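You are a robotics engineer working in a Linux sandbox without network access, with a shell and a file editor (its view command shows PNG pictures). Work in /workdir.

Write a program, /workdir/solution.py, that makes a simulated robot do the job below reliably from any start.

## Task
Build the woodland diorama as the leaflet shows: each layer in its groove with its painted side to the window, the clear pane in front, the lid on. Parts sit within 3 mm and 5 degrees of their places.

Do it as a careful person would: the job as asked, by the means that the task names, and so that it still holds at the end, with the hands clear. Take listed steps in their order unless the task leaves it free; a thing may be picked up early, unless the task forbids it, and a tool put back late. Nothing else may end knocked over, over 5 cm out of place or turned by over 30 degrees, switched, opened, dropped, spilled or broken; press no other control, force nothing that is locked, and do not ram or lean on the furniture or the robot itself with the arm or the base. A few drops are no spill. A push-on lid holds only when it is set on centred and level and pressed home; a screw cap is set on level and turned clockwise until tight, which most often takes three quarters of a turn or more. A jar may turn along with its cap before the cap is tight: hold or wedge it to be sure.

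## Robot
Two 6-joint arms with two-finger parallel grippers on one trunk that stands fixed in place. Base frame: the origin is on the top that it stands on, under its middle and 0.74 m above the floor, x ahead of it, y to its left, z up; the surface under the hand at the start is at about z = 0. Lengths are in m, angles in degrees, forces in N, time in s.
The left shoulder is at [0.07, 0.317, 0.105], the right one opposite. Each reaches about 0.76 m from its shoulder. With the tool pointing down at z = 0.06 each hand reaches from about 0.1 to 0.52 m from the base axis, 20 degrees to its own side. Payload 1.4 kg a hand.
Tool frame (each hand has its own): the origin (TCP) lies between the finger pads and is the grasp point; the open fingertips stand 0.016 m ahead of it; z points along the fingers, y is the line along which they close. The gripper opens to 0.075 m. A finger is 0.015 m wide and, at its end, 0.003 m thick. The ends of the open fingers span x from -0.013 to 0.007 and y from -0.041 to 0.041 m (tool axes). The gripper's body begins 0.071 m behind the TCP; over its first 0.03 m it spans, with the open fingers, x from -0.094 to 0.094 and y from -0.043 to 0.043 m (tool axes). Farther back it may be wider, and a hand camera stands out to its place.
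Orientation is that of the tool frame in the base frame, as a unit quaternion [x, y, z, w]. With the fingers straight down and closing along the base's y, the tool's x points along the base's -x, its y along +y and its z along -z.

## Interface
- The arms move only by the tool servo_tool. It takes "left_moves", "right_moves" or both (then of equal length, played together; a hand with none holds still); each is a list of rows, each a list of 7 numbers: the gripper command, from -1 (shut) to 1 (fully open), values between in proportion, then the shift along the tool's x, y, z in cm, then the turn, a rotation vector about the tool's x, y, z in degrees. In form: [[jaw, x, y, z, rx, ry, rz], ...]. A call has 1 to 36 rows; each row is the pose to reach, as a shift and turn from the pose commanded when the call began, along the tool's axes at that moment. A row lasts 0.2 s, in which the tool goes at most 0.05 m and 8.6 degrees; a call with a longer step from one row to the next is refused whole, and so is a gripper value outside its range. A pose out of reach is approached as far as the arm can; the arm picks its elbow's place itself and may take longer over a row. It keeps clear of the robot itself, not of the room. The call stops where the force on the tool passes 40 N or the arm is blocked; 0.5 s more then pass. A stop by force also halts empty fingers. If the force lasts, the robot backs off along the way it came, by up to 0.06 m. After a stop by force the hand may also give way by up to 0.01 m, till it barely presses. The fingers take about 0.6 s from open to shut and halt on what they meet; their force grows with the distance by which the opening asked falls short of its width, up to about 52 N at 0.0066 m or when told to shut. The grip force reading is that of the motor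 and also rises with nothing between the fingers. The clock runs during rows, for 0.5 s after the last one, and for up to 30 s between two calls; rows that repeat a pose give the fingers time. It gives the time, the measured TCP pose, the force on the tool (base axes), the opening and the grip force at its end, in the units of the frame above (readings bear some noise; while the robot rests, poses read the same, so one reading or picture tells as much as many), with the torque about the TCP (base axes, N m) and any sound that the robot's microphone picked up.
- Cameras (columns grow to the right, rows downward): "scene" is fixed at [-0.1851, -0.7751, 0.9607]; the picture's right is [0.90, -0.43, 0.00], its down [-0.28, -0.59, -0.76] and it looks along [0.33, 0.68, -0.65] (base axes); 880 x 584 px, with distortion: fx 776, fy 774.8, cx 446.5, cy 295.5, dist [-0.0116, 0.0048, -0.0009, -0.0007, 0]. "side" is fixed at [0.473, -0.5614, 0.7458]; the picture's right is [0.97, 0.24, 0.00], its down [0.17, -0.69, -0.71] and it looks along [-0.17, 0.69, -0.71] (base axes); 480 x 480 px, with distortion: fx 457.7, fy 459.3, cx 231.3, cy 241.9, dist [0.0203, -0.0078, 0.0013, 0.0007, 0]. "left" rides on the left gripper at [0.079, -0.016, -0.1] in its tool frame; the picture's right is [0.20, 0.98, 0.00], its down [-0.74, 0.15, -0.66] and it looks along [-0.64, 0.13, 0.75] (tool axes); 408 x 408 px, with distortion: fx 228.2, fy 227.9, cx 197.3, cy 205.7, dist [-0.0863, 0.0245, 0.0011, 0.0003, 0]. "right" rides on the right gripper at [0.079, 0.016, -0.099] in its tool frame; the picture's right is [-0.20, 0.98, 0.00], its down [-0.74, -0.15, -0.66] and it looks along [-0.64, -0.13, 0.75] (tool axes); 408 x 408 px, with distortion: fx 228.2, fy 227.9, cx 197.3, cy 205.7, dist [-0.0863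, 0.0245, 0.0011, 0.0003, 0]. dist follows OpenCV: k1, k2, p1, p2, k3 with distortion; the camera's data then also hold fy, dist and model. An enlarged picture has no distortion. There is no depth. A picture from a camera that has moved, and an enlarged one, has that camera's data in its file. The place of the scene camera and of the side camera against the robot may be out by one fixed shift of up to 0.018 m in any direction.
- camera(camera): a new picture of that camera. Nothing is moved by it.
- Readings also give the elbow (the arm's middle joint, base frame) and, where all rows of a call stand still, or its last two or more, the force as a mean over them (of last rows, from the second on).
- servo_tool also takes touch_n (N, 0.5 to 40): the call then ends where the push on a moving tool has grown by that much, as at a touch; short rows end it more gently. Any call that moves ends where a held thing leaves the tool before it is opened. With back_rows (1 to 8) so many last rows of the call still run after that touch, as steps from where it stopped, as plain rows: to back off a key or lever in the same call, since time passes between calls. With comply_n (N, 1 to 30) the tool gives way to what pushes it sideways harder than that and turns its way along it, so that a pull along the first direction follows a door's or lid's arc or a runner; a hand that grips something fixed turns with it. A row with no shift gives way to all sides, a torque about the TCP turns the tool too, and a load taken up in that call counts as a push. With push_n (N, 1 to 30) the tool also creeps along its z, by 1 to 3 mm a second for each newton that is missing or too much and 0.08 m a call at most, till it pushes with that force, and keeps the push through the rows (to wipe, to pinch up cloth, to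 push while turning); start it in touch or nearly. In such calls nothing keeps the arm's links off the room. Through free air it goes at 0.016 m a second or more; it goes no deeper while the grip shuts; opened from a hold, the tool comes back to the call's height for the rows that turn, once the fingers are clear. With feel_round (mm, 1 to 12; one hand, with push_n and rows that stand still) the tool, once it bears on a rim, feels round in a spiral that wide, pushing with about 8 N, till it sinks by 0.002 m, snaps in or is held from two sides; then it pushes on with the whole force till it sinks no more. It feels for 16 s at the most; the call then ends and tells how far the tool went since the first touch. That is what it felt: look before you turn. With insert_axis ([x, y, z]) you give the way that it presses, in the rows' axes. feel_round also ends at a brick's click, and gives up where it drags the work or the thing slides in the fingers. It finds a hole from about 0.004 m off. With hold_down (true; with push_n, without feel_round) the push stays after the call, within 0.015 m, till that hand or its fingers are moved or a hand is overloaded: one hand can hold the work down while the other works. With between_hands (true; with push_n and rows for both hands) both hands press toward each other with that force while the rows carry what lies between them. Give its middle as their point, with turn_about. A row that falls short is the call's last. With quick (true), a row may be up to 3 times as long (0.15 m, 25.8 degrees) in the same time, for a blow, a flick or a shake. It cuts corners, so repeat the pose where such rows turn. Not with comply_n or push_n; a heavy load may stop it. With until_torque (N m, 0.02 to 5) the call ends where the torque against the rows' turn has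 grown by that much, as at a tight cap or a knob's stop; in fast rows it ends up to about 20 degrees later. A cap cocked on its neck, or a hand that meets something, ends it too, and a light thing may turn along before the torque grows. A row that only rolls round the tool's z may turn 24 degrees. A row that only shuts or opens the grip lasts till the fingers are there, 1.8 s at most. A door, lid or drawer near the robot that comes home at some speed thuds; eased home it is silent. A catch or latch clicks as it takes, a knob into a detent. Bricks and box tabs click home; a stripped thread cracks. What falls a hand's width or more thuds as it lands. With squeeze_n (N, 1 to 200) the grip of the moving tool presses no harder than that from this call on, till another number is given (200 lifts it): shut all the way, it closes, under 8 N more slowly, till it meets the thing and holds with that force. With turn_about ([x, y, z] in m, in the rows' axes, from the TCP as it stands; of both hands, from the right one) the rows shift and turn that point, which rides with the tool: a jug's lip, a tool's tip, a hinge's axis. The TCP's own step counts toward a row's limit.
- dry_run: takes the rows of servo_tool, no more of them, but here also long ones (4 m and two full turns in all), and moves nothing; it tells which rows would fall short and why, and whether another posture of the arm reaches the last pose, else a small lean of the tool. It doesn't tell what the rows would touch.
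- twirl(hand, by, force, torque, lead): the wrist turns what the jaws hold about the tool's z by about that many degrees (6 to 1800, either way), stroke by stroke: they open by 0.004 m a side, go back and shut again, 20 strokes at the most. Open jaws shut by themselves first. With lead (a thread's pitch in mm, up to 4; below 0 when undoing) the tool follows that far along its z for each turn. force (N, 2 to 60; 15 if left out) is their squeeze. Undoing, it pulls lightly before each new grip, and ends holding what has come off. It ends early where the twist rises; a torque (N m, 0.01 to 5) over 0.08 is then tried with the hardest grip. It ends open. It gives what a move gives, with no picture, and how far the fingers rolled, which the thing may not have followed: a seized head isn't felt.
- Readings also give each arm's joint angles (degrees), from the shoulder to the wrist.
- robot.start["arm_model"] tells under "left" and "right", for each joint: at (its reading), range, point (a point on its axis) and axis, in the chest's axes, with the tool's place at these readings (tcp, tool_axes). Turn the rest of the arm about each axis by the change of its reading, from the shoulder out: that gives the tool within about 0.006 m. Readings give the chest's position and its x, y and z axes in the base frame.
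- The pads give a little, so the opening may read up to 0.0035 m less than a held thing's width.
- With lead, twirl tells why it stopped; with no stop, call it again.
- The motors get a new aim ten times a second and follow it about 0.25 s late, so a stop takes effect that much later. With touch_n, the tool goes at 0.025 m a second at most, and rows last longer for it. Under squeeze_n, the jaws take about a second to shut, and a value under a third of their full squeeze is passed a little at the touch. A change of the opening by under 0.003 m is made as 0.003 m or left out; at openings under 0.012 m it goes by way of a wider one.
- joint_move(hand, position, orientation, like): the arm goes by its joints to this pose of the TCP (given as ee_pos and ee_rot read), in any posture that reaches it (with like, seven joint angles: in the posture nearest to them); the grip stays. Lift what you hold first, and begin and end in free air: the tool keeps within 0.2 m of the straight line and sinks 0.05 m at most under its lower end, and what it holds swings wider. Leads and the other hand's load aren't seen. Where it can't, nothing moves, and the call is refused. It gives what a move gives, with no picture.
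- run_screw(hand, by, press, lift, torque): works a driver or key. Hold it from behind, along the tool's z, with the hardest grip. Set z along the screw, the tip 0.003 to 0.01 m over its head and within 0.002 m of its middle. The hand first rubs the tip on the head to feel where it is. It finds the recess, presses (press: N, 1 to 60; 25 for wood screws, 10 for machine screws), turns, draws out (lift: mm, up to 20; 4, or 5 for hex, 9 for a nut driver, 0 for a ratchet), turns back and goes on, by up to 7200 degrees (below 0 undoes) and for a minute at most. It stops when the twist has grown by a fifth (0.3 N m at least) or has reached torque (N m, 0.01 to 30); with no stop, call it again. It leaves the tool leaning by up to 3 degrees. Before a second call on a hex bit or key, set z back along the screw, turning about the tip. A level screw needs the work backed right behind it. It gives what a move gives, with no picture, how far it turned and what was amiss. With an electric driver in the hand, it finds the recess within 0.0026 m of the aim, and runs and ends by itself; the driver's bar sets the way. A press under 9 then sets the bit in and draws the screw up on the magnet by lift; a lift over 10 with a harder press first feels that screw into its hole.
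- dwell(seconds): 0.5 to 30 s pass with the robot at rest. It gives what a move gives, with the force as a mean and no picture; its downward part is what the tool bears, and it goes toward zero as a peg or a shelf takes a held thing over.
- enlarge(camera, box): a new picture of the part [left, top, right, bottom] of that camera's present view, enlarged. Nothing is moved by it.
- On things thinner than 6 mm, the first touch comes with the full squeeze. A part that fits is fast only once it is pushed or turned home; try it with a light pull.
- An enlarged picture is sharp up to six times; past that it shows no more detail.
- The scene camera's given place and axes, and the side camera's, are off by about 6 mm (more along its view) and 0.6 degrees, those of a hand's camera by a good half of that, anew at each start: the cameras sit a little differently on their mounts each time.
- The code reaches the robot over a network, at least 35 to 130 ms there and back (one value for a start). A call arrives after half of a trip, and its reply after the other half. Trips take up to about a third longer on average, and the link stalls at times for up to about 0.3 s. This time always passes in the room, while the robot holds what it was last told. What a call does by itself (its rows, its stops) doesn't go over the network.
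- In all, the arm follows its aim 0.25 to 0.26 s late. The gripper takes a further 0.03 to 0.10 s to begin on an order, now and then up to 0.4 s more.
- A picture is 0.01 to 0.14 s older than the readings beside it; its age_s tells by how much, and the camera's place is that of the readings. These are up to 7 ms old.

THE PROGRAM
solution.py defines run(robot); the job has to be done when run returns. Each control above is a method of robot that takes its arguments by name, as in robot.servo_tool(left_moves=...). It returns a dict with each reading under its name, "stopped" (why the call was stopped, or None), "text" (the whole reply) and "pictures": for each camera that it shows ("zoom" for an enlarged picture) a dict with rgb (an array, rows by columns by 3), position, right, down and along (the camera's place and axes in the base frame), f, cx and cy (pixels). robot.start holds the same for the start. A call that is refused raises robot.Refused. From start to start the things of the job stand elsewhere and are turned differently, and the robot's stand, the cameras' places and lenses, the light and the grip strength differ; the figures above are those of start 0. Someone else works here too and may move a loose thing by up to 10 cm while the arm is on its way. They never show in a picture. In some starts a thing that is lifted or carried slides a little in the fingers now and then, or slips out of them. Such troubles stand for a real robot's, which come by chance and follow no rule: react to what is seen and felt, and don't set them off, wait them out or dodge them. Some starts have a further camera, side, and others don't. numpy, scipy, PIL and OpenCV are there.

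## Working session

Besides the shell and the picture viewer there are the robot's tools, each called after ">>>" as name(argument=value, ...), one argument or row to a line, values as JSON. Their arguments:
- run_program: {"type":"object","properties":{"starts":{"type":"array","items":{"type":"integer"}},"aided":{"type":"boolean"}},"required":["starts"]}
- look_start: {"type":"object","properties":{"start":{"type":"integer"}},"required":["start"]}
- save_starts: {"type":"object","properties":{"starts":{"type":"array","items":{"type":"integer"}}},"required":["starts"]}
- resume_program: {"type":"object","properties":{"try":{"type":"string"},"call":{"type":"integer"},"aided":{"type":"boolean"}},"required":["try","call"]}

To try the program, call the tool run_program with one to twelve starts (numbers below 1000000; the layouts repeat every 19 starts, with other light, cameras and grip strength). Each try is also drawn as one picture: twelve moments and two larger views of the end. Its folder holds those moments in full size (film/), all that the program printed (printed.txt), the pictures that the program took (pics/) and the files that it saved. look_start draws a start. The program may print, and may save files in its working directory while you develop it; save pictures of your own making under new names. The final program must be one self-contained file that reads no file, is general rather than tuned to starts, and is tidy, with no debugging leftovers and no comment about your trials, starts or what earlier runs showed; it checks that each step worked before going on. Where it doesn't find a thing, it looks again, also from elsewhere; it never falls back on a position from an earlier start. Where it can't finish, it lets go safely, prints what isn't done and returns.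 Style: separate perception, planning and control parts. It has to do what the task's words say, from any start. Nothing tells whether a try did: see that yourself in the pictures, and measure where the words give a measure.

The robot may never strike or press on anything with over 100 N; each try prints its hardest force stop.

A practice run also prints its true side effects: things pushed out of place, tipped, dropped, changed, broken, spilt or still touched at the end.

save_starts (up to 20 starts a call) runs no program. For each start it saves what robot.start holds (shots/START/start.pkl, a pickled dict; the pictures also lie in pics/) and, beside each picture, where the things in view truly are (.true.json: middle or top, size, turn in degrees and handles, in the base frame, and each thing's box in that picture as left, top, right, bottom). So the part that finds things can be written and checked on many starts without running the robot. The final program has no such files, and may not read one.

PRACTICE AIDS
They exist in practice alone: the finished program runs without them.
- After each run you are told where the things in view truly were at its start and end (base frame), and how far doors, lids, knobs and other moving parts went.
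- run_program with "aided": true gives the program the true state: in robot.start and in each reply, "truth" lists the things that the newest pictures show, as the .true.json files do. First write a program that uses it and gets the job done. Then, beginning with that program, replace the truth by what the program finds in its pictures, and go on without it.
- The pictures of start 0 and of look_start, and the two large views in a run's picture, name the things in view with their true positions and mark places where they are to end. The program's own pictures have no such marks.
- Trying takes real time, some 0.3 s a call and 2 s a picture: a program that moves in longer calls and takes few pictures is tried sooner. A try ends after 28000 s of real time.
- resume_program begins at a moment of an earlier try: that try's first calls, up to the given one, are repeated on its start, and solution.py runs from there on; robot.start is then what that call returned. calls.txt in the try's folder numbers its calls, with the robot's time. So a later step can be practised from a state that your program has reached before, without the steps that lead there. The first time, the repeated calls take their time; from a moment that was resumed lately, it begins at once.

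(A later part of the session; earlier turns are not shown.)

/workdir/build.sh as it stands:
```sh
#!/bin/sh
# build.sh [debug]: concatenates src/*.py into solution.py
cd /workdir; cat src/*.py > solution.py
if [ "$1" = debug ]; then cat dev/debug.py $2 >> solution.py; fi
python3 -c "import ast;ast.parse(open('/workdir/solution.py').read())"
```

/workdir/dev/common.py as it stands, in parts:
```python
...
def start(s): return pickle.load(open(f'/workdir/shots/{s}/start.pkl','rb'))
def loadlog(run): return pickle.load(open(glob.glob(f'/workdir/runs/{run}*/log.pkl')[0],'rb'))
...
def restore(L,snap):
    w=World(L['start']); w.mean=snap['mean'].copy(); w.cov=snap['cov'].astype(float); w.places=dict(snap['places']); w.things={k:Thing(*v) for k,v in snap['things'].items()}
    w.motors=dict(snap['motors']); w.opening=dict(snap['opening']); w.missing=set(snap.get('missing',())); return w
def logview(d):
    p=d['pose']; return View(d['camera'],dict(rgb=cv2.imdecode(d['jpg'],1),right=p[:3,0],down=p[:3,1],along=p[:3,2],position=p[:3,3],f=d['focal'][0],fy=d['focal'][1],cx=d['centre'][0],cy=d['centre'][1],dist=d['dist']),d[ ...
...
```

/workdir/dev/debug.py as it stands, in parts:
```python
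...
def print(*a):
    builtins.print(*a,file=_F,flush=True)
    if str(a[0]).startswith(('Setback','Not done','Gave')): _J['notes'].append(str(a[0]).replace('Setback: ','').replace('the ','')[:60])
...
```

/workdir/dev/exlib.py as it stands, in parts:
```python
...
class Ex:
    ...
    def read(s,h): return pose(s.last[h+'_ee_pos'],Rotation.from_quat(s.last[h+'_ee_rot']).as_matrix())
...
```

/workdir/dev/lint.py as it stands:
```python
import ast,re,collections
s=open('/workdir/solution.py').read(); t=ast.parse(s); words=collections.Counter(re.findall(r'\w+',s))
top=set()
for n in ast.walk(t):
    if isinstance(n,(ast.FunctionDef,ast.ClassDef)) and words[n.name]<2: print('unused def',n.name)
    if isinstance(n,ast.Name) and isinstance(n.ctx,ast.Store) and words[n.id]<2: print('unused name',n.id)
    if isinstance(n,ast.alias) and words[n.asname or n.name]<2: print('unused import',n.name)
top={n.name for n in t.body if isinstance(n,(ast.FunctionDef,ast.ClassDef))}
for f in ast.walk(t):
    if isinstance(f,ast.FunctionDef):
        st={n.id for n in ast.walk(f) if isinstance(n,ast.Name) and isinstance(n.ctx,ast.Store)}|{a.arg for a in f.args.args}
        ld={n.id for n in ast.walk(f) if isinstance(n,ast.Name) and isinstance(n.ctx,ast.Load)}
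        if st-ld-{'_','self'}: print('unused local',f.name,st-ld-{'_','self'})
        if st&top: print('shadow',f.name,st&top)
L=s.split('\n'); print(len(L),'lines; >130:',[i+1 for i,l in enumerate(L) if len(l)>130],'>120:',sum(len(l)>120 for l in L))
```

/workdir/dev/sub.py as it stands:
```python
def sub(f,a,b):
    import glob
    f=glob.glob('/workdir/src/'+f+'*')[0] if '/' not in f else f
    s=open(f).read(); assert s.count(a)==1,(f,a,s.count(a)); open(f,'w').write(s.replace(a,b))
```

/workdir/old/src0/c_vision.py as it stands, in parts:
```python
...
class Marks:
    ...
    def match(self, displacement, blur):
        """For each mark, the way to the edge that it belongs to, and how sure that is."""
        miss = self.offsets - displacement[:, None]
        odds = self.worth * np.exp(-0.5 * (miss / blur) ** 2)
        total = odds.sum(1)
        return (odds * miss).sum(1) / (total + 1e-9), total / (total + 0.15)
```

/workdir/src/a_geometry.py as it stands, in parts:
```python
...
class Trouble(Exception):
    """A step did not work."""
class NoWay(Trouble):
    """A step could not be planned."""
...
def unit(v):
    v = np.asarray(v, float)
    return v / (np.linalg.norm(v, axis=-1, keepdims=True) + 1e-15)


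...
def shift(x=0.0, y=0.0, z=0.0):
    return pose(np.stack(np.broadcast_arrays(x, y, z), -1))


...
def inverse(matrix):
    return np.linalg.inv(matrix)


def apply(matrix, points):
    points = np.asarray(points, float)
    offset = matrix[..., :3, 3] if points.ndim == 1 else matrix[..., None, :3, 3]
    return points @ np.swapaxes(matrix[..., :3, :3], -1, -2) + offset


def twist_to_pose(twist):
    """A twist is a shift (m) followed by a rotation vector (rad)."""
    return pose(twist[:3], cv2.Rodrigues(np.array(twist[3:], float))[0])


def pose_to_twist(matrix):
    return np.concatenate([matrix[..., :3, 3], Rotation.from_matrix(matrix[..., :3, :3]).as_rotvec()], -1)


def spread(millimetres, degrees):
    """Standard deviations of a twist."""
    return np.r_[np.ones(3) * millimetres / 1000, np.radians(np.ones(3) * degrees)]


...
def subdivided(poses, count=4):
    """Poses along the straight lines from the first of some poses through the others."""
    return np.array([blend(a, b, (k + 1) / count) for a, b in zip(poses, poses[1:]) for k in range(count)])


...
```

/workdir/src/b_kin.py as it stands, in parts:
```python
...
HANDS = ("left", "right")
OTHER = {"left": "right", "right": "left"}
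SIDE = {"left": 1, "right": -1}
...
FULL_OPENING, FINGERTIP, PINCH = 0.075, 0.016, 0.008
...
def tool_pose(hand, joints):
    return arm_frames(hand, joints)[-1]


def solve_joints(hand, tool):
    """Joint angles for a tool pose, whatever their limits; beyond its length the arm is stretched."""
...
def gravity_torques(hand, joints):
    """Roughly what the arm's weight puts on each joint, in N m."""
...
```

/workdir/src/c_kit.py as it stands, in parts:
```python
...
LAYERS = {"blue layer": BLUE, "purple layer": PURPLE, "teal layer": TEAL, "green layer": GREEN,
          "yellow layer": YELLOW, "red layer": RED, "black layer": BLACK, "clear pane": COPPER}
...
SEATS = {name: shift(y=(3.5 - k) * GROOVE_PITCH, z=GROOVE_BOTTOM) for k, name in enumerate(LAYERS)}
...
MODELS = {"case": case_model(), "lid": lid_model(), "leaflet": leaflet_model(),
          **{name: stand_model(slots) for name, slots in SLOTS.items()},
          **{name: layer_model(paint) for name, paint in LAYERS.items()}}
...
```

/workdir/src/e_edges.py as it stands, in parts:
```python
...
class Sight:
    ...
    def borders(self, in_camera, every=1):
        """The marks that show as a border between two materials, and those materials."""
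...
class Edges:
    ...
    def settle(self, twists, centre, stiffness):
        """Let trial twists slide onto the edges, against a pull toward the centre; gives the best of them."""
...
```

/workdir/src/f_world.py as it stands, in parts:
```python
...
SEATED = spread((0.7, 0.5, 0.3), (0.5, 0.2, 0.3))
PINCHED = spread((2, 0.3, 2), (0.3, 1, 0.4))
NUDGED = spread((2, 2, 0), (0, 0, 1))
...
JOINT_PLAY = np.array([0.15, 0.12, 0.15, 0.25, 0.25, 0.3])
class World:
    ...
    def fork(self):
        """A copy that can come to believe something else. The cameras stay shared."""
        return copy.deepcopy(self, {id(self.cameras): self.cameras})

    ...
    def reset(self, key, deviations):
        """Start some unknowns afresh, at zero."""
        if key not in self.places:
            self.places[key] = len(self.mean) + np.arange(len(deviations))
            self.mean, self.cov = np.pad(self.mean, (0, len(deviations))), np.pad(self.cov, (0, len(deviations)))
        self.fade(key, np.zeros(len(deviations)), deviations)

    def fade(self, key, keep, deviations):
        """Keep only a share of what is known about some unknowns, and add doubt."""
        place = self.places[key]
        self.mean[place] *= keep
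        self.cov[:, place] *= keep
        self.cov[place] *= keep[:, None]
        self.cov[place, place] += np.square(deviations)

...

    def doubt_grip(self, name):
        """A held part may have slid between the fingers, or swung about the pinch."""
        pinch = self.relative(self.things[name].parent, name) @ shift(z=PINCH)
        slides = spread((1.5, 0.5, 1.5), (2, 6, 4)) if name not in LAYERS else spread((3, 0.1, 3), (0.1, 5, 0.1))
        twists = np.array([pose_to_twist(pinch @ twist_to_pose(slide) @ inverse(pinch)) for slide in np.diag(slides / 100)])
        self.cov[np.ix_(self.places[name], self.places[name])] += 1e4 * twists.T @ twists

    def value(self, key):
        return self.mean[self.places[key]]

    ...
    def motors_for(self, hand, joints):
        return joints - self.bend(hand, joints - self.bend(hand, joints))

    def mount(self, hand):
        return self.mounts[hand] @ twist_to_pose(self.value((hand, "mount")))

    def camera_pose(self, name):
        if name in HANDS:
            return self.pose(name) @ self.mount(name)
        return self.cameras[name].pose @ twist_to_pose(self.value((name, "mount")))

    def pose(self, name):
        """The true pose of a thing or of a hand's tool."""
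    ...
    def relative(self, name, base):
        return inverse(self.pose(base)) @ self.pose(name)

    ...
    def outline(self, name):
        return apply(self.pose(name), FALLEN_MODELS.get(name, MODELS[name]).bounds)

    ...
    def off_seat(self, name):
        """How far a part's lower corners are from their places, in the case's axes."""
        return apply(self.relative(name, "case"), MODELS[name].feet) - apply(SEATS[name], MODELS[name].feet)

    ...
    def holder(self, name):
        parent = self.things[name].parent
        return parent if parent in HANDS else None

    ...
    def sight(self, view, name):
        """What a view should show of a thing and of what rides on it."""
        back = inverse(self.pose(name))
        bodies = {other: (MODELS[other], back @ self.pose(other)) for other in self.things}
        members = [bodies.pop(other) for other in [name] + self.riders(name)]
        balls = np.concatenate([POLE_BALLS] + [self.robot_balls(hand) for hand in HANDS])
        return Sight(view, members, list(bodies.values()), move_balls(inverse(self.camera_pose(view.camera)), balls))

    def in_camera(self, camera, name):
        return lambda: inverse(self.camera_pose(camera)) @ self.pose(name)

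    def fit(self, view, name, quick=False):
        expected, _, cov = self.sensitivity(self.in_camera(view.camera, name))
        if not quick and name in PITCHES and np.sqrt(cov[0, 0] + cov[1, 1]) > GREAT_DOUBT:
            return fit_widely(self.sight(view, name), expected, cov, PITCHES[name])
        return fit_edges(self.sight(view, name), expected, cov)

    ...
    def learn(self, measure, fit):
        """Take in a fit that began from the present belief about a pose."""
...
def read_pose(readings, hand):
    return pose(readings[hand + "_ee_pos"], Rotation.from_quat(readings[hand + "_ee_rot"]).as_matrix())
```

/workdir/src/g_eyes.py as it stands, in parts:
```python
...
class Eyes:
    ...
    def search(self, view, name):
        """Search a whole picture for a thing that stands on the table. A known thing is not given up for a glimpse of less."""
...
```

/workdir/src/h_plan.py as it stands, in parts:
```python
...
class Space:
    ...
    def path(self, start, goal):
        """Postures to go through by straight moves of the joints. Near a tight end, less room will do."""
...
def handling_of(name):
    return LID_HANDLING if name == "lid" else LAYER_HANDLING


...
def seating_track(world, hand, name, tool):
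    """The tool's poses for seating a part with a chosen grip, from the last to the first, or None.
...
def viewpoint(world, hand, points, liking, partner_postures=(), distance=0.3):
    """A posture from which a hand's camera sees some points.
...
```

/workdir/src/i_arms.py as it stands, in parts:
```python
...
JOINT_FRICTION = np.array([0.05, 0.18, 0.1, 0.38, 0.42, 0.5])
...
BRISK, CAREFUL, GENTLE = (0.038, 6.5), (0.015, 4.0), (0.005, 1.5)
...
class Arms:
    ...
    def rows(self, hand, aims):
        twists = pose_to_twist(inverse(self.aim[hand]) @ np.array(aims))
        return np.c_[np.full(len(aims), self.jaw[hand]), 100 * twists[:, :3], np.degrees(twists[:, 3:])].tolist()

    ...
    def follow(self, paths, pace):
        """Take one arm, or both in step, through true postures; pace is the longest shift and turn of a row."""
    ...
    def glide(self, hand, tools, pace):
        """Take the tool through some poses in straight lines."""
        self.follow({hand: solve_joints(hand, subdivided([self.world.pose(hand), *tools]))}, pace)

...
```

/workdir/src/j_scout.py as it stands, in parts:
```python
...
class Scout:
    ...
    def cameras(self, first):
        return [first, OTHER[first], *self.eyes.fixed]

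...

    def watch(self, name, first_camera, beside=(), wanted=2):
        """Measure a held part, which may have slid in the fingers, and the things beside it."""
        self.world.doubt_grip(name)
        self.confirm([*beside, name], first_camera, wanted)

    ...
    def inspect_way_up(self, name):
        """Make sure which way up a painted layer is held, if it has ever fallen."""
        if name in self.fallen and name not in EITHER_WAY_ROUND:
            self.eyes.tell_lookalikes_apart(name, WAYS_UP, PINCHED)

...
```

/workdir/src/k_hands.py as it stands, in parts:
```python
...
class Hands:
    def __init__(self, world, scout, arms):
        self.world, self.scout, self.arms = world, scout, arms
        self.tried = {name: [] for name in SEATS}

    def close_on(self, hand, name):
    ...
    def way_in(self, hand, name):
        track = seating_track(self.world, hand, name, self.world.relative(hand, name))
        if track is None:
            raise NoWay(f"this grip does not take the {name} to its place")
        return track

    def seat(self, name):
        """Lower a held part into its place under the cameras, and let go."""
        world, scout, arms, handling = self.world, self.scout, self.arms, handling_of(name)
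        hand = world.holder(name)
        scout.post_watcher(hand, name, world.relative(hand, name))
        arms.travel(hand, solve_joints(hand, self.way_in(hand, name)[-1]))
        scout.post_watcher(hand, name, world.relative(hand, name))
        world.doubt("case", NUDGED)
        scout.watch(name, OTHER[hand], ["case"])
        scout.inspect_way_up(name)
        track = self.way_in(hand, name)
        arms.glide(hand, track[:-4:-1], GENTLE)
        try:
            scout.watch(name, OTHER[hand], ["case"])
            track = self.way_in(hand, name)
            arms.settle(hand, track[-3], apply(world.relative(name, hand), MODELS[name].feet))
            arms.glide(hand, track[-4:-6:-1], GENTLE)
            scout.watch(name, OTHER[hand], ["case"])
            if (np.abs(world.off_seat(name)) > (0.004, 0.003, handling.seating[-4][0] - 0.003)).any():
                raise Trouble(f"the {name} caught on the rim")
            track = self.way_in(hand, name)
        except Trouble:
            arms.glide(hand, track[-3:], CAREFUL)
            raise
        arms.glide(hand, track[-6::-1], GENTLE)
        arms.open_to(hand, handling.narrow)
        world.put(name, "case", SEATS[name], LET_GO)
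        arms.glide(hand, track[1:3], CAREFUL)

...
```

```bash
cd /workdir/dev && export OMP_NUM_THREADS=1 OPENBLAS_NUM_THREADS=1; grep -n "^def looking_postures" -A22 ../src/h_p*.py | cut -d- -f2-; grep -n "^FULL_VIEW\|, FULL_VIEW" ../src/*.py; cat > t_vp.py <<'E'
from common import *
for run,i in ('048_start278',304),('041_start245',None),('044_start258',None),('029_start251',None):
    L=loadlog(run); name='clear pane'
    e=[e for e in L['log'] if e['name']==name and e['world']['things'][name][0] in HANDS][0]
    world=restore(L,e['world']); hand=world.holder(name); tool=world.relative(hand,name)
    entry = world.pose("case") @ SEATS[name] @ shift(z=handling_of(name).seating[-3][0])
    points = np.r_[apply(entry, MODELS[name].bounds), world.outline("case")[1::2]]
    track, front = seating_track(world, hand, name, tool), -entry[:3, 1]
    postures = solve_joints(hand, track[[-1, 0, -3]])
    print(run,hand,{c:float(unit(world.camera_pose(c)[:3,3]-points.mean(0)).round(2)@front.round(1)) for c in world.cameras})
    for lk in (lambda ways: 3 * (ways @ front).clip(None, 0.65), lambda ways: 3 * np.abs(ways @ front).clip(None, 0.65),lambda ways: 6 * np.abs(ways @ front).clip(None, 0.65)):
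        j=viewpoint(world, OTHER[hand], points, lk, postures); cam=tool_pose(OTHER[hand],j)@world.mount(OTHER[hand])
        w=world.fork(); w.motors[OTHER[hand]]=w.motors_for(OTHER[hand],j); w.motors[hand]=w.motors_for(hand,postures[-1])
        print('  ',(cam[:3,3]*1000).astype(int),round(float(unit(cam[:3,3]-points.mean(0))@front),2),{c:2*len(w.sight(w.cameras[c],name).borders(w.in_camera(c,name)(),every=2)[0]) for c in w.cameras})
E
python t_vp.py
```

```text
427:def looking_postures(world, hand, target, count=60000):
    """Easy postures, most of which have a point in the part of the camera's picture that the fingers leave free."""
    low, high = (-110, -70, 40, -10, -70, -110), (110, 45, 165, 82, 70, 110)
    aside = RANDOM.normal((-14, 0), 13, (count, 2))
    cameras = (pose(target, Rotation.random(count, RANDOM).as_matrix()) @ shift(z=-RANDOM.uniform(0.2, 0.6, count))
               @ turn("x", aside[:, 0]) @ turn("y", aside[:, 1]))
    joints = np.r_[solve_joints(hand, cameras[cameras[:, 2, 3] > 0.15] @ inverse(world.mount(hand))),
                   RANDOM.uniform(low, high, (count // 10, 6))]
    easy = (joint_margin(joints) > 6) & (joints > low).all(1) & (joints < high).all(1)
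    return joints[easy][tool_pose(hand, joints[easy])[:, 2, 3] > 0.14]


def viewpoint(world, hand, points, liking, partner_postures=(), distance=0.3):
    """A posture from which a hand's camera sees some points.

    liking rates the directions from the points to the camera. The other arm is about to go
    through partner_postures, and will be in the last of them while the camera looks.
    """
    other, view = OTHER[hand], world.cameras[hand]
    joints = np.r_[[world.joints(hand)], looking_postures(world, hand, points.mean(0))]
    cameras = tool_pose(hand, joints) @ world.mount(hand)
    pixels = view.pixels((points - cameras[:, None, :3, 3]) @ cameras[:, :3, :3])
    shown = view.holds(pixels, 15) & (pixels[..., 1] < 0.7 * view.size[1])
../src/h_plan.py:417:FULL_VIEW = 7.0
048_start278 right {'scene': 0.14600000000000002, 'right': 0.20299999999999999, 'left': 0.33999999999999997, 'side': 0.176}
   [267 379 244] 0.01 {'scene': 0, 'right': 72, 'left': 60, 'side': 8}
   [192 425 198] 0.29 {'scene': 0, 'right': 72, 'left': 4, 'side': 8}
   [ 76 377 284] 0.63 {'scene': 0, 'right': 72, 'left': 0, 'side': 8}Traceback (most recent call last):
  File "/workdir/dev/t_vp.py", line 9, in <module>
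    postures = solve_joints(hand, track[[-1, 0, -3]])
                                  ~~~~~^^^^^^^^^^^^^
TypeError: 'NoneType' object is not subscriptable
```

```bash
cd /workdir/dev && export OMP_NUM_THREADS=1 OPENBLAS_NUM_THREADS=1; cat > t_swing.py <<'E'
from common import *
L=loadlog('048_start278'); log=L['log']; name='clear pane'
tw=lambda m:np.round(pose_to_twist(m)*[1000,1000,1000,57.3,57.3,57.3],1)
for swing in 5,1,0.3:
    w=restore(L,log[303]['world'])
    if swing<1: w.reset(name,spread((2, 0.3, 2), (0.3, .3, 0.4)))
    for ids in (304,305,306,307),(308,309,310,311):
        for hand in HANDS:
            m=log[ids[0]]['world']['motors'][hand]; keep=np.exp(-np.abs(m-w.motors[hand])/20); w.fade((hand,'play'),keep,JOINT_PLAY*np.sqrt(1-keep**2)); w.motors[hand]=m
        pinch = w.relative(w.things[name].parent, name) @ shift(z=PINCH)
        twists = np.array([pose_to_twist(pinch @ twist_to_pose(s) @ inverse(pinch)) for s in np.diag(spread((3, 0.1, 3), (0.1, swing, 0.1)) / 100)])
        w.cov[np.ix_(w.places[name], w.places[name])] += 1e4 * twists.T @ twists
        o=[]
        for i in ids:
            v=logview(log[i]['view']); f=w.fit(v,log[i]['name']); o.append(round(float(f.score),2))
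            if f.count>=25 and f.score>.52: w.learn(w.in_camera(v.camera,log[i]['name']),f)
        print(swing,o,'in hand',tw(twist_to_pose(w.value(name))),'off',tw(inverse(SEATS[name])@w.relative(name,'case')))
E
python t_swing.py
```

```text
5 [0.59, 0.74, 0.62, 0.63] in hand [ 6.8 -0.2  2.4  0.6 -1.6 -0. ] off [ 10.7  -0.5 114.6   0.8  -2.2   0.8]
5 [0.59, 0.8, 0.64, 0.62] in hand [ 7.4 -0.2  1.3  0.6 -2.2  0. ] off [ 5.6 -1.3 85.6  0.6 -1.7  0. ]
1 [0.6, 0.74, 0.62, 0.64] in hand [ 5.2 -0.2  2.   0.5 -1.1  0.1] off [  9.2  -0.5 114.2   0.8  -1.7   0.9]
1 [0.59, 0.8, 0.64, 0.65] in hand [ 5.9 -0.2  1.2  0.6 -1.7  0.2] off [ 4.1 -1.4 85.5  0.6 -1.2  0.2]
0.3 [0.6, 0.72, 0.63, 0.66] in hand [ 2.9 -0.2  2.   0.5 -0.2  0.3] off [  7.   -0.5 114.1   0.7  -0.9   1.1]
0.3 [0.59, 0.8, 0.64, 0.64] in hand [ 2.7 -0.2  1.6  0.5 -0.3  0.4] off [ 0.8 -1.4 85.9  0.6  0.2  0.4]
```

```bash
cd /workdir/dev && export OMP_NUM_THREADS=1; python -c "
import re,glob,numpy as np
for f in sorted(glob.glob('/workdir/runs/04[1468]*/debug.txt')+glob.glob('/workdir/runs/034*/debug.txt')+glob.glob('/workdir/runs/029*/debug.txt')):
    for seg in re.split(r'\n(?=seat \[)',open(f).read())[1:]:
        name=re.match(r\"seat \['(.*?)'\",seg)[1]; seg=re.split(r'\n(?=check_seated|take_stock)',seg)[0]
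        parts=seg.split('  off seat')
        if len(parts)<4 or name!='clear pane': continue
        F=re.findall(r'(left|right) rows.*F (\[.*?\])',parts[2])[-1]
        a=np.array(re.match(r' \[(.*?)\]',parts[3])[1].split(),float)
        if 'caught' in seg or abs(a[0])>1.8: print(f[14:-10],'C' if 'caught' in seg else '-',F[0][0],a.tolist(),F[1],re.search(r'settled ([\d.]+)',seg)[1])
"; cat ../src/i_*.py | sed -n 1,140p
```

```text
029_start218 - l [-2.0, -0.5, 66.7, -0.2, 1.2, 0.0] [-0.1, 0.6, 0.7] 0.7
029_start251 C l [-0.3, 0.0, 76.3, -0.1, 0.6, -0.3] [-1.5, 1.5, 3.8] 1.3
034_start237 - l [-1.9, -0.7, 68.8, -0.2, 0.5, 0.0] [-0.6, -0.8, 0.4] 0.9
034_start240 - r [3.7, -0.1, 67.6, 0.0, -1.2, -0.2] [1.7, 2.5, 0.6] 0.4
034_start242 C l [-4.0, -0.1, 76.6, -0.1, 4.8, 0.0] [-0.4, -0.5, 6.7] 0.7
041_start245 C l [4.8, -1.4, 82.9, 1.8, -1.5, -1.4] [-0.7, 2.1, 5.7] 1.8
041_start245 C l [2.0, 1.6, 84.1, 2.3, -1.9, -0.8] [-0.1, 2.6, 6.2] 6.3
041_start245 C l [2.0, -0.1, 80.4, 1.3, -0.6, -0.6] [-0.5, 0.4, 4.1] 1.3
041_start245 - l [-2.7, -0.2, 69.3, 0.1, 0.0, -0.2] [0.6, -0.5, 0.5] 0.7
041_start247 C l [-1.6, 0.2, 74.8, 0.2, 2.1, 0.2] [-0.7, 0.1, 1.7] 1.4
041_start248 C l [-2.6, 0.0, 75.8, -0.2, 4.2, 0.2] [-0.1, -1.0, 10.4] 1.4
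041_start248 C l [-4.2, 0.2, 76.5, 0.0, 4.4, 0.2] [-0.6, 1.0, 9.1] 1.2
044_start256 - l [-2.1, -0.3, 68.8, -0.2, 0.7, 0.1] [-0.4, -0.9, 0.3] 1.4
044_start258 C r [4.0, 0.3, 78.2, 1.8, -4.0, -0.2] [-0.7, 2.3, 6.8] 1.2
044_start261 C l [-5.2, -0.6, 76.5, -0.2, 5.1, 0.2] [0.5, -0.2, 7.1] 1.4
044_start261 C l [-4.3, -0.4, 77.2, 0.0, 4.2, 0.1] [1.2, 0.0, 6.6] 0.8
046_start262 - l [-2.0, -0.3, 69.9, 0.0, 0.2, 0.1] [1.0, -1.0, 0.9] 0.8
046_start267 C l [-4.5, -0.7, 76.2, -0.1, 5.3, 0.1] [-0.6, -1.8, 8.2] 1.0
048_start278 C r [4.7, 0.4, 77.5, 0.1, 0.0, -0.2] [-0.1, -2.7, 8.4] 1.3
048_start278 C r [7.0, 0.5, 78.8, 0.2, -2.2, 0.0] [0.7, 0.9, 6.0] 1.4
048_start278 - r [2.2, 0.1, 69.2, 0.0, -0.4, 0.0] [-0.2, 3.3, 1.0] 1.1


# ======================================================================
# Control: moving the arms so that their true poses are the wanted ones
# ======================================================================

# How far a joint trails its command while it moves, and at most while it sticks.
JOINT_FRICTION = np.array([0.05, 0.18, 0.1, 0.38, 0.42, 0.5])
JOINT_STICTION = np.array([0.3, 0.5, 0.6, 0.8, 0.8, 0.8])
BRISK, CAREFUL, GENTLE = (0.038, 6.5), (0.015, 4.0), (0.005, 1.5)
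FULL_SQUEEZE = 200


class Arms:
    def __init__(self, robot, world):
        self.robot, self.world, self.readings = robot, world, robot.start
        self.jaw = dict.fromkeys(HANDS, 1.0)
        self.aim_at_readings()

    def aim_at_readings(self):
        """At the start and after a stop, both arms are commanded to where they are."""
        self.aim = {hand: read_pose(self.readings, hand) for hand in HANDS}
        self.trim, self.aim_unknown = {hand: np.zeros(6) for hand in HANDS}, set()

    def rows(self, hand, aims):
        twists = pose_to_twist(inverse(self.aim[hand]) @ np.array(aims))
        return np.c_[np.full(len(aims), self.jaw[hand]), 100 * twists[:, :3], np.degrees(twists[:, 3:])].tolist()

    def send(self, aims, **options):
        """Command a row for each of some poses of one hand, or of both."""
        for first in range(0, max(map(len, aims.values())), 36):
            batches = {hand: poses[first:first + 36] for hand, poses in aims.items()}
            try:
                self.readings = self.robot.servo_tool(
                    **{hand + "_moves": self.rows(hand, batch) for hand, batch in batches.items()}, **options)
            except self.robot.Refused as refusal:
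                raise Trouble(f"a move was refused: {refusal}") from None
            self.world.note_readings(self.readings)
            self.aim.update({hand: batch[-1] for hand, batch in batches.items()})
            if self.readings["stopped"]:
                self.aim_at_readings()
                raise Trouble(self.readings["stopped"])
            if "hand out of reach" in self.readings["text"]:
                for hand in batches:
                    self.aim[hand], self.trim[hand] = read_pose(self.readings, hand), np.zeros(6)
                    self.aim_unknown.add(hand)
                raise Trouble("a move fell short")

    def aim_afresh(self, hand):
        """After a move that fell short the command is only roughly known. A joint move in free air sets it."""
        aim = self.aim[hand]
        with suppress(self.robot.Refused):
            self.readings = self.robot.joint_move(
                hand=hand, position=aim[:3, 3].tolist(), orientation=Rotation.from_matrix(aim[:3, :3]).as_quat().tolist(),
                like=self.readings[hand + "_joint angles"])
            self.world.note_readings(self.readings)
            self.aim_unknown.discard(hand)

    def follow(self, paths, pace):
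        """Take one arm, or both in step, through true postures; pace is the longest shift and turn of a row."""
        dense, steps = {}, []
        for hand, path in paths.items():
            path = np.array([self.world.motors[hand], *self.world.motors_for(hand, np.array(path))])
            dense[hand] = np.concatenate([np.linspace(a, b, 30, endpoint=False) for a, b in zip(path, path[1:])] + [path[-1:]])
            tools = tool_pose(hand, dense[hand])
            steps.append(np.max(np.transpose(gap(tools[:-1], tools[1:])) / pace, 1))
        effort = np.r_[0, np.cumsum(np.max(steps, 0) + 1e-6)]
        ease = np.minimum.reduce([np.full(len(effort), 1.0), 0.35 + effort / 2, 0.25 + (effort[-1] - effort) / 2])
        clock = np.r_[0, np.cumsum(np.diff(effort) / ease[1:])]
        ticks, aims = np.linspace(0, clock[-1], int(clock[-1]) + 2), {}
        for hand in paths:
            motors = np.array([np.interp(ticks, clock, joint) for joint in dense[hand].T]).T
            lead = JOINT_FRICTION * np.tanh(np.diff(motors, axis=0) / 0.04)
            aims[hand] = list(tool_pose(hand, (motors[1:] + lead + self.trim[hand]).clip(JOINT_LOW, JOINT_HIGH)))
        bridge = int(np.max([np.divide(gap(self.aim[hand], aims[hand][0]), BRISK) for hand in paths])) + 1
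        self.send({hand: [blend(self.aim[hand], poses[0], k / bridge) for k in range(1, bridge)] + poses + poses[-1:] * 2
                   for hand, poses in aims.items()})

    def travel(self, hand, joints, pace=BRISK):
        """Go to a posture by a path that keeps clear of everything."""
        self.trim[hand] = np.zeros(6)
        if not np.allclose(joints, self.world.joints(hand)):
            space = Space(self.world, hand, self.world.opening[hand])
            self.follow({hand: space.path(self.world.joints(hand), joints)[1:]}, pace)
        if hand in self.aim_unknown:
            self.aim_afresh(hand)

    def park(self, hand):
        self.travel(hand, raised(SIDE[hand] * 10))

    def glide(self, hand, tools, pace):
        """Take the tool through some poses in straight lines."""
        self.follow({hand: solve_joints(hand, subdivided([self.world.pose(hand), *tools]))}, pace)

    def settle(self, hand, tool, points=((0, 0, 0),)):
        """Work against friction and load until some points, in the tool's frame, are in place. Gives their miss."""
        wanted = self.world.motors_for(hand, solve_joints(hand, tool))
        for gain in 0.8, 0.6, 0.5, 0.5, 0:
            miss = np.linalg.norm(apply(tool, points) - apply(self.world.pose(hand), points), axis=1).max()
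            lag = solve_joints(hand, self.aim[hand]) - self.world.motors[hand]
            self.trim[hand] = lag - lag.clip(-JOINT_STICTION, JOINT_STICTION)
            if miss < 0.0023 - 0.0015 * gain or not gain:
                return miss
            motors = self.world.motors[hand] + lag + (gain * (wanted - self.world.motors[hand])).clip(-2, 2)
            self.send({hand: [tool_pose(hand, motors.clip(JOINT_LOW, JOINT_HIGH))] * 3})

    def open_to(self, hand, opening, squeeze=FULL_SQUEEZE):
        self.jaw[hand], self.trim[hand] = 2 * opening / FULL_OPENING - 1, np.zeros(6)
        self.send({hand: [self.aim[hand]] * 2}, squeeze_n=squeeze)

    def width(self, hand):
        return self.readings[hand + "_width"]

    def empty(self, hand):
        return self.jaw[hand] > -1 or self.width(hand) < 0.0015
```

```bash
cd /workdir/dev && export OMP_NUM_THREADS=1; cat > t_drift.py <<'E'
import re,glob,sys,numpy as np
np.set_printoptions(precision=1,suppress=True,linewidth=200)
R={}
for f in sorted(sum([glob.glob(f'/workdir/runs/{p}*/debug.txt') for p in sys.argv[1:]],[])):
    txt=open(f).read()
    for m in re.finditer(r"\nseat \['(.*?)'",txt):
        name=m[1]; seg=re.split(r'\n(?=check_seated|take_stock)',txt[m.start():])[0]
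        parts=seg.split('  off seat')
        if len(parts)<4 or name=='lid': continue
        hand=re.findall(r'(left|right) rows',parts[2])[-1]
        zx=float(re.findall(r'  grip .* z \[(\S+),',txt[:m.start()])[-1])
        a=[np.array(re.match(r' \[(.*?)\]',p)[1].split(),float) for p in parts[1:4]]
        R.setdefault((name=='clear pane',hand,int(np.sign(round(zx*2)))),[]).append((a[1][0],a[1][2],a[2][0],a[2][1],a[2][2],a[2][4],'caught' in seg))
for k,r in sorted(R.items()):
    r=np.array(r); ok=r[r[:,-1]==0,:-1]
    if len(ok): print(k,len(r),'caught',int(r[:,-1].sum()),'x2 z2 x3 y3 z3 sw3: mean',ok.mean(0),'sd',ok.std(0), np.sort(ok[:,2]) if k[0] else np.percentile(ok[:,2],[0,5,25,50,75,95,100]))
E
python t_drift.py 029 034 041 044 046 048
```

```text
(False, 'left', 0) 33 caught 0 x2 z2 x3 y3 z3 sw3: mean [ 0.2 87.3 -0.4  0.3 70.4  0.2] sd [0.7 0.6 0.5 0.2 0.7 0.2] [-1.2 -1.  -0.8 -0.6 -0.1  0.4  1. ]
(False, 'left', 1) 138 caught 5 x2 z2 x3 y3 z3 sw3: mean [-1.1 86.2 -0.5 -0.1 70.7  0.2] sd [1.4 1.9 0.6 0.4 1.3 0.3] [-2.1 -1.3 -0.9 -0.6 -0.1  0.5  2.5]
(False, 'right', -1) 167 caught 3 x2 z2 x3 y3 z3 sw3: mean [ 1.3 86.4  0.6 -0.1 70.5 -0.2] sd [1.  1.6 0.5 0.3 1.3 0.3] [-1.  -0.4  0.3  0.6  0.9  1.2  2.4]
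(False, 'right', 0) 15 caught 0 x2 z2 x3 y3 z3 sw3: mean [ 0.2 87.7  0.1  0.3 70.9 -0.1] sd [0.9 0.9 0.8 0.2 0.7 0.1] [-1.3 -1.2 -0.3  0.3  0.7  1.   1.1]
(False, 'right', 1) 3 caught 1 x2 z2 x3 y3 z3 sw3: mean [ 0.6 87.8 -0.6  0.5 71.5 -0.1] sd [1.4 0.1 0.2 0.  0.5 0.1] [-0.8 -0.8 -0.7 -0.6 -0.4 -0.3 -0.3]
(True, 'left', 1) 48 caught 11 x2 z2 x3 y3 z3 sw3: mean [-2.8 84.8 -0.8 -0.3 70.3  0.3] sd [1.1 2.4 0.9 0.3 1.6 0.4] [-2.7 -2.1 -2.  -2.  -1.9 -1.8 -1.6 -1.6 -1.5 -1.5 -1.5 -1.2 -1.2 -1.2 -1.2 -1.2 -1.  -1.  -0.9 -0.8 -0.8 -0.8 -0.8 -0.7 -0.6 -0.5 -0.5 -0.4 -0.4 -0.3  0.2  0.5  0.5  0.6  0.7  0.7  1.3]
(True, 'right', -1) 15 caught 3 x2 z2 x3 y3 z3 sw3: mean [ 2.8 85.2  1.   0.3 69.6 -0.3] sd [2.1 1.7 1.1 0.4 1.8 0.6] [-0.6 -0.4  0.3  0.4  0.7  0.8  0.8  1.3  1.4  1.5  2.2  3.7]
```

```bash
cd /workdir/dev && export OMP_NUM_THREADS=1 OPENBLAS_NUM_THREADS=1; cat > t_trail.py <<'E'
from common import *
import re
np.set_printoptions(precision=2)
rows=[]
for f in sorted(sum([glob.glob(f'/workdir/runs/{p}*/debug.txt') for p in sys.argv[1:]],[])):
    if not os.path.exists(f[:-9]+'log.pkl'): continue
    txt=open(f).read(); C={c[3]:c for c in pickle.load(open(f[:-9]+'log.pkl','rb'))['calls']}
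    for m in re.finditer(r"\nseat \['(.*?)'",txt):
        name=m[1]; seg=re.split(r'\n(?=check_seated|take_stock)',txt[m.start():])[0]
        parts=seg.split('  off seat')
        if len(parts)<4 or name=='lid' or 'caught' in seg: continue
        o=[]
        for p in parts[1:3]:
            n,hand=re.findall(r'call(\d+) (left|right) rows',p)[-1]; k,aim,z,_=C[int(n)]
            r=np.array(k[hand+'_moves']); T=np.array([twist_to_pose(np.r_[x[1:4]/100,np.radians(x[4:])]) for x in r]); J=solve_joints(hand,aim@inverse(T[-1])@T)
            mot=solve_joints(hand,read_pose(z,hand)); d=J[-3]-J[-4]; lead=JOINT_FRICTION*np.tanh(d/0.04)
            o.append([J[-1]-mot,lead,J[-1]-J[1],mot,gravity_torques(hand,mot)])
        rows.append((name,hand,np.array(o)))
pickle.dump(rows,open('/tmp/trail.pkl','wb'))
A=np.array([r[2] for r in rows]); pane=np.array([r[0]=='clear pane' for r in rows]); r=A[:,:,0]-A[:,:,1]
print('move1',A[pane,0,2].mean(0),A[pane,0,2].std(0),'\nmove2',A[pane,1,2].mean(0),A[pane,1,2].std(0))
for t,m in ('pane',pane),('layer',~pane):
    print(t,'lag1',A[m,0,0].mean(0),'lag2',A[m,1,0].mean(0),'\n r1',r[m,0].mean(0),r[m,0].std(0),'\n r2',r[m,1].mean(0),r[m,1].std(0),'\n r2-r1',(r[m,1]-r[m,0]).mean(0),(r[m,1]-r[m,0]).std(0))
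    for lab,e in ('r1',r[:,0]),('r2',r[:,1]),('r2-r1',r[:,1]-r[:,0]):
        D=[]
        for (n,h,o),x in zip([q for q,k in zip(rows,m) if k],e[m]):
            a,b=tool_pose(h,o[1,3]+x),tool_pose(h,o[1,3]); foot=apply(inverse(a),a[:3,3]-(0,0,.087)); D.append((apply(b,foot)-apply(a,foot))*(1000,1000*SIDE[h],1000))
        print(' feet error (x, own side, z)',lab,np.mean(D,0),np.std(D,0))
E
python t_trail.py 029 034 041 044 046 048
```

```text
move1 [-0.2  -0.8   7.48 -6.93  0.41  0.09] [0.89 2.74 3.71 2.63 1.28 0.72] 
move2 [-0.1   0.05  2.71 -2.69  0.11 -0.04] [0.36 0.85 0.92 0.33 0.54 0.41]
pane lag1 [-0.   -0.12  0.19 -1.15 -0.08 -0.03] lag2 [ 0.   -0.06  0.12 -0.85  0.06  0.04] 
 r1 [-0.   -0.11  0.09 -0.77 -0.11  0.  ] [0.13 0.21 0.32 0.39 0.26 0.28] 
 r2 [ 0.01 -0.05  0.02 -0.47  0.03  0.08] [0.1  0.18 0.31 0.5  0.21 0.23] 
 r2-r1 [ 0.01  0.05 -0.08  0.3   0.14  0.08] [0.15 0.22 0.35 0.49 0.27 0.2 ]
 feet error (x, own side, z) r1 [-0.58  2.53 -2.52] [1.03 0.88 1.73]
 feet error (x, own side, z) r2 [-0.74  1.57 -1.81] [0.92 1.27 1.77]
 feet error (x, own side, z) r2-r1 [-0.16 -0.98  0.72] [1.03 1.23 1.51]
layer lag1 [-0.01  0.04  0.04 -0.48  0.08 -0.03] lag2 [ 0.    0.08  0.05 -0.42  0.02 -0.01] 
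 r1 [-0.01 -0.03 -0.02 -0.26  0.08 -0.02] [0.11 0.2  0.3  0.45 0.32 0.36] 
 r2 [ 0.   -0.02 -0.01 -0.18  0.02 -0.01] [0.11 0.2  0.29 0.42 0.28 0.35] 
 r2-r1 [ 0.01  0.01  0.01  0.08 -0.06  0.01] [0.14 0.22 0.34 0.46 0.27 0.26]
 feet error (x, own side, z) r1 [-0.31  1.02 -1.27] [1.28 1.13 1.25]
 feet error (x, own side, z) r2 [-0.32  0.8  -0.81] [1.01 1.01 1.33]
 feet error (x, own side, z) r2-r1 [-0.01 -0.23  0.45] [1.39 1.01 1.28]
```

```bash
cd /workdir/dev && export OMP_NUM_THREADS=1 OPENBLAS_NUM_THREADS=1; grep -n "feet" ../src/c_*.py; grep -n "doubt_grip\|\.watch(" ../src/*.py | cut -c1-140; python - <<'E'
exec(open('/workdir/dev/sub.py').read())
sub('i_','''    def glide(self, hand, tools, pace):
        """Take the tool through some poses in straight lines."""
        self.follow({hand: solve_joints(hand, subdivided([self.world.pose(hand), *tools]))}, pace)
''','''    def glide(self, hand, tools, pace, drag=None):
        """Take the tool through some poses in straight lines.

        Gives its drag: by how much more than usual the joints trailed. A move that goes on the same way can allow for it.
        """
        if drag is not None:
            self.trim[hand] += 0.8 * (drag - self.trim[hand]).clip(-1.5, 1.5)
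        path = solve_joints(hand, subdivided([self.world.pose(hand), *tools]))
        wanted = self.world.motors_for(hand, path[-1])
        self.follow({hand: path}, pace)
        return self.trim[hand] + wanted - self.world.motors[hand]
''')
sub('f_','''PINCHED = spread((2, 0.3, 2), (0.3, 1, 0.4))''','''PINCHED = spread((2, 0.3, 2), (0.3, 0.4, 0.4))''')
sub('f_','''    def doubt_grip(self, name):
        """A held part may have slid between the fingers, or swung about the pinch."""
        pinch = self.relative(self.things[name].parent, name) @ shift(z=PINCH)
        slides = spread((1.5, 0.5, 1.5), (2, 6, 4)) if name not in LAYERS else spread((3, 0.1, 3), (0.1, 5, 0.1))
''','''    def doubt_grip(self, name, touched=True):
        """A held part may have slid between the fingers, or swung about the pinch unless it has hung free and balanced."""
        pinch = self.relative(self.things[name].parent, name) @ shift(z=PINCH)
        swing = 5 if touched or abs(pinch[0, 3]) > 0.01 else 0.2
        slides = spread((1.5, 0.5, 1.5), (2, 6, 4)) if name not in LAYERS else spread((3, 0.1, 3), (0.1, swing, 0.1))
''')
sub('j_','''    def watch(self, name, first_camera, beside=(), wanted=2):
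        """Measure a held part, which may have slid in the fingers, and the things beside it."""
        self.world.doubt_grip(name)
''','''    def watch(self, name, first_camera, beside=(), wanted=2, touched=True):
        """Measure a held part, which may have slid in the fingers, and the things beside it."""
        self.world.doubt_grip(name, touched)
''')
sub('k_','''        self.tried = {name: [] for name in SEATS}
''','''        self.tried, self.aside = {name: [] for name in SEATS}, dict.fromkeys(SEATS, 0.0)
''')
sub('k_','''        track = seating_track(self.world, hand, name, self.world.relative(hand, name))
        if track is None:
            raise NoWay(f"this grip does not take the {name} to its place")
        return track
''','''        track = seating_track(self.world, hand, name, shift(self.aside[name]) @ self.world.relative(hand, name))
        if track is None:
            raise NoWay(f"this grip does not take the {name} to its place")
        return track

    def check_entry(self, name, before):
        """Make sure that a part has passed the rim. If a layer's corner was held up, the next try aims away from it."""
        off = self.world.off_seat(name)
        if (np.abs(off) > (0.007, 0.003, handling_of(name).seating[-4][0] - 0.003)).any():
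            if name in LAYERS:
                self.aside[name] += 0.0013 * np.tanh(30 * pose_to_twist(inverse(before) @ self.world.relative(name, "case"))[4])
            raise Trouble(f"the {name} caught on the rim")
''')
sub('k_','''        scout.watch(name, OTHER[hand], ["case"])
        scout.inspect_way_up(name)
        track = self.way_in(hand, name)
        arms.glide(hand, track[:-4:-1], GENTLE)
        try:
            scout.watch(name, OTHER[hand], ["case"])
            track = self.way_in(hand, name)
            arms.settle(hand, track[-3], apply(world.relative(name, hand), MODELS[name].feet))
            arms.glide(hand, track[-4:-6:-1], GENTLE)
            scout.watch(name, OTHER[hand], ["case"])
            if (np.abs(world.off_seat(name)) > (0.004, 0.003, handling.seating[-4][0] - 0.003)).any():
                raise Trouble(f"the {name} caught on the rim")
''','''        scout.watch(name, OTHER[hand], ["case"], touched=False)
        scout.inspect_way_up(name)
        track = self.way_in(hand, name)
        drag = arms.glide(hand, track[:-4:-1], GENTLE)
        try:
            scout.watch(name, OTHER[hand], ["case"], touched=False)
            track = self.way_in(hand, name)
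            arms.settle(hand, track[-3], apply(world.relative(name, hand), MODELS[name].feet))
            before = world.relative(name, "case")
            arms.glide(hand, track[-4:-6:-1], GENTLE, drag)
            scout.watch(name, OTHER[hand], ["case"])
            self.check_entry(name, before)
''')
E
grep -n "^def shift" -A3 ../src/a_*.py; grep -h -B3 "lid caught" ../runs/*/debug.txt | grep "off seat"; python - <<'E'
import re,glob,numpy as np
np.set_printoptions(precision=1,suppress=True)
r=[]
for f in glob.glob('/workdir/runs/04*/debug.txt'):
    txt=open(f).read()
    for m in re.finditer(r"\nseat \['lid",txt):
        parts=re.split(r'\n(?=check_seated|take_stock)',txt[m.start():])[0].split('  off seat')
        if len(parts)>3: r.append([np.array(re.match(r' \[(.*?)\]',p)[1].split(),float) for p in parts[2:4]])
print(np.mean(r,0),np.std(r,0),np.max(r,0))
E
```

```text
77:        self.feet = apply(blocks[0][0], corners(*map(both, blocks[0][1])))[::2]
../src/f_world.py:78:    def doubt_grip(self, name):
../src/j_scout.py:116:        self.world.doubt_grip(name)
../src/k_hands.py:125:        scout.watch(name, giver, wanted=3)
../src/k_hands.py:128:            scout.watch(name, giver)
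../src/k_hands.py:149:        scout.watch(name, OTHER[hand], ["case"])
../src/k_hands.py:154:            scout.watch(name, OTHER[hand], ["case"])
../src/k_hands.py:158:            scout.watch(name, OTHER[hand], ["case"])
../src/l_job.py:49:            world.doubt_grip(name)
../src/l_job.py:101:            self.scout.watch(name, OTHER[self.world.holder(name)], wanted=3)
59:def shift(x=0.0, y=0.0, z=0.0):
60-    return pose(np.stack(np.broadcast_arrays(x, y, z), -1))
61-
62-
  off seat [-2.1 -1.4 25.3  0.   3.   0. ] in hand [-3.6 -3.4  2.3  0.1  3.   0.3]
  off seat [-3.1 -2.  25.1 -0.4  2.4  0.4] in hand [-3.9 -4.2  3.  -0.6  3.1 -0.2]
  off seat [-3.4 -1.3 24.8 -0.5  2.7  0.3] in hand [-5.  -5.6  3.7 -2.1  4.6 -0.4]
  off seat [-3.1 -1.1 25.  -0.5  2.5  0.1] in hand [-5.3 -6.6  4.  -3.3  4.8 -0.5]
  off seat [-2.7 -0.9 25.1 -0.5  2.5  0. ] in hand [-6.1 -7.7  4.5 -4.6  5.8 -0.6]
  off seat [-2.4  0.2 26.2 -0.5  1.5 -0.3] in hand [-5.9 -8.7  4.9 -5.8  5.6 -0.9]
  off seat [-2.5 -0.7 25.9 -0.5  1.8  0.1] in hand [-6.6 -9.4  5.2 -6.7  6.4 -0.7]
  off seat [-1.6  0.1 25.7  0.   1.1 -0.1] in hand [-6.7 -9.6  5.2 -7.4  5.6 -1.3]
  off seat [-0.9  0.2 25.8  0.   1.1 -0.5] in hand [ -6.7 -10.2   5.4  -8.    5.5  -1.3]
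  off seat [-0.8  1.3 26.2  0.   1.4 -0.2] in hand [ -5.2 -11.6   5.8  -9.4   4.4  -2.3]
  off seat [-2.3  1.2 26.5 -0.2  1.5 -0.1] in hand [ -5.5 -12.9   6.2 -10.8   5.   -2.3]
  off seat [-2.3  1.2 25.9 -0.1  1.7 -0.3] in hand [ -6.1 -13.1   6.3 -11.2   5.4  -2.1]
  off seat [ 1.4 -4.3 14.3 -0.7 -0.4 -0.1] in hand [ 0.6 -0.3  0.2  0.4 -0.1  0.1]
  off seat [-0.3 -2.1 26.  -0.2  0.1  0. ] in hand [-0.4 -1.   0.8 -0.4  0.8  0.1]
  off seat [-0.1 -1.1 26.3 -0.1  0.2 -0.2] in hand [-1.2 -2.   0.9 -1.6  1.9  0.1]
  off seat [ 1.6 -1.  26.3 -0.2  0.1 -0.3] in hand [-1.9 -2.9  0.7 -2.7  3.   0. ]
  off seat [ 2.2  0.  24.3 -1.4  0.1 -0.5] in hand [-3.  -5.   1.  -5.2  4.5 -0.4]
  off seat [ 2.2 -0.8 24.4 -1.4  0.1 -0.3] in hand [-4.5 -5.8  1.2 -6.3  6.5 -0.7]
  off seat [ 3.1 -0.3 24.  -1.7  0.3 -0.5] in hand [-6.2 -7.   1.6 -7.6  8.8 -0.9]
  off seat [ 3.   0.8 24.2 -1.7  0.4 -0.1] in hand [-8.3 -8.1  2.2 -9.  11.1 -0.9]
  off seat [ 3.3  0.5 24.3 -1.5  0.3 -0.1] in hand [-10.2  -8.9   2.7 -10.1  13.4  -0.7]
  off seat [ 3.   0.7 24.1 -1.7  0.3 -0.1] in hand [-12.1  -9.8   3.5 -11.1  15.8  -0.8]
  off seat [ 2.4  0.2 23.7 -1.8  0.4 -0.2] in hand [-13.8 -10.7   4.6 -12.1  17.7  -0.6]
  off seat [ 0.1 -3.1 28.8 -0.9 -0.5  0.2] in hand [-5.2 -5.8  4.  -1.2 -3.2 -4.4]
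  off seat [ 4.  -2.  17.9 -0.5  7.9 -1.8] in hand [-12.4  -1.5   0.   -0.1   7.2  -2.6]
[[ 1.2 -1.6 28.3 -0.4 -0.4  0.1]
 [ 0.6 -0.4 14.2  0.  -0.1 -0. ]] [[1.8 1.  2.  0.3 0.4 0.2]
 [0.5 0.4 1.7 0.3 0.3 0.2]] [[ 4.   0.  31.5  0.3  1.   0.5]
 [ 1.4  0.6 16.3  1.2  1.3  0.3]]
```

```bash
cd /workdir && grep -n "^def rising_tracks" -A16 src/h_p*.py | cut -d- -f2-; ./build.sh && python dev/lint.py; ./build.sh debug
```

```text
204:def rising_tracks(hand, name, base, profile):
    """Ways for a part to rise from a pose, each with a cost.

    The wrist cannot point straight down far above the table, so the part may lean: about its
    length as far as the profile (heights and angles) lets it, and higher up about the wrist's axis.
    """
    heights, angles = np.array(profile, float).T
    across = unit(np.cross(base[:3, 3] - ARM_FOOT[hand], UP))
    along = base[:3, 0] * np.sign(base[:3, 0] @ across)
    filling = part_balls(name)[:, :3] @ base[:3, :3].T
    ways = [(share, share * angles[:, None] * along) for share in (0, 0.33, 0.66, 1)]
    ways += [(share, share * (angles[:, None] - 12).clip(0) * across) for share in (0.5, 1.1)]
    for share, turns in ways:
        leans = pose(rotation=Rotation.from_rotvec(turns, degrees=True).as_matrix())
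        dip = filling[:, 2].min() - apply(leans, filling)[..., 2].min(1)
        yield pose(base[:3, 3] + (heights + dip)[:, None] * UP) @ leans @ pose(rotation=base[:3, :3]), 2 * share

unused def run
2855 lines; >130: [] >120: 39
```

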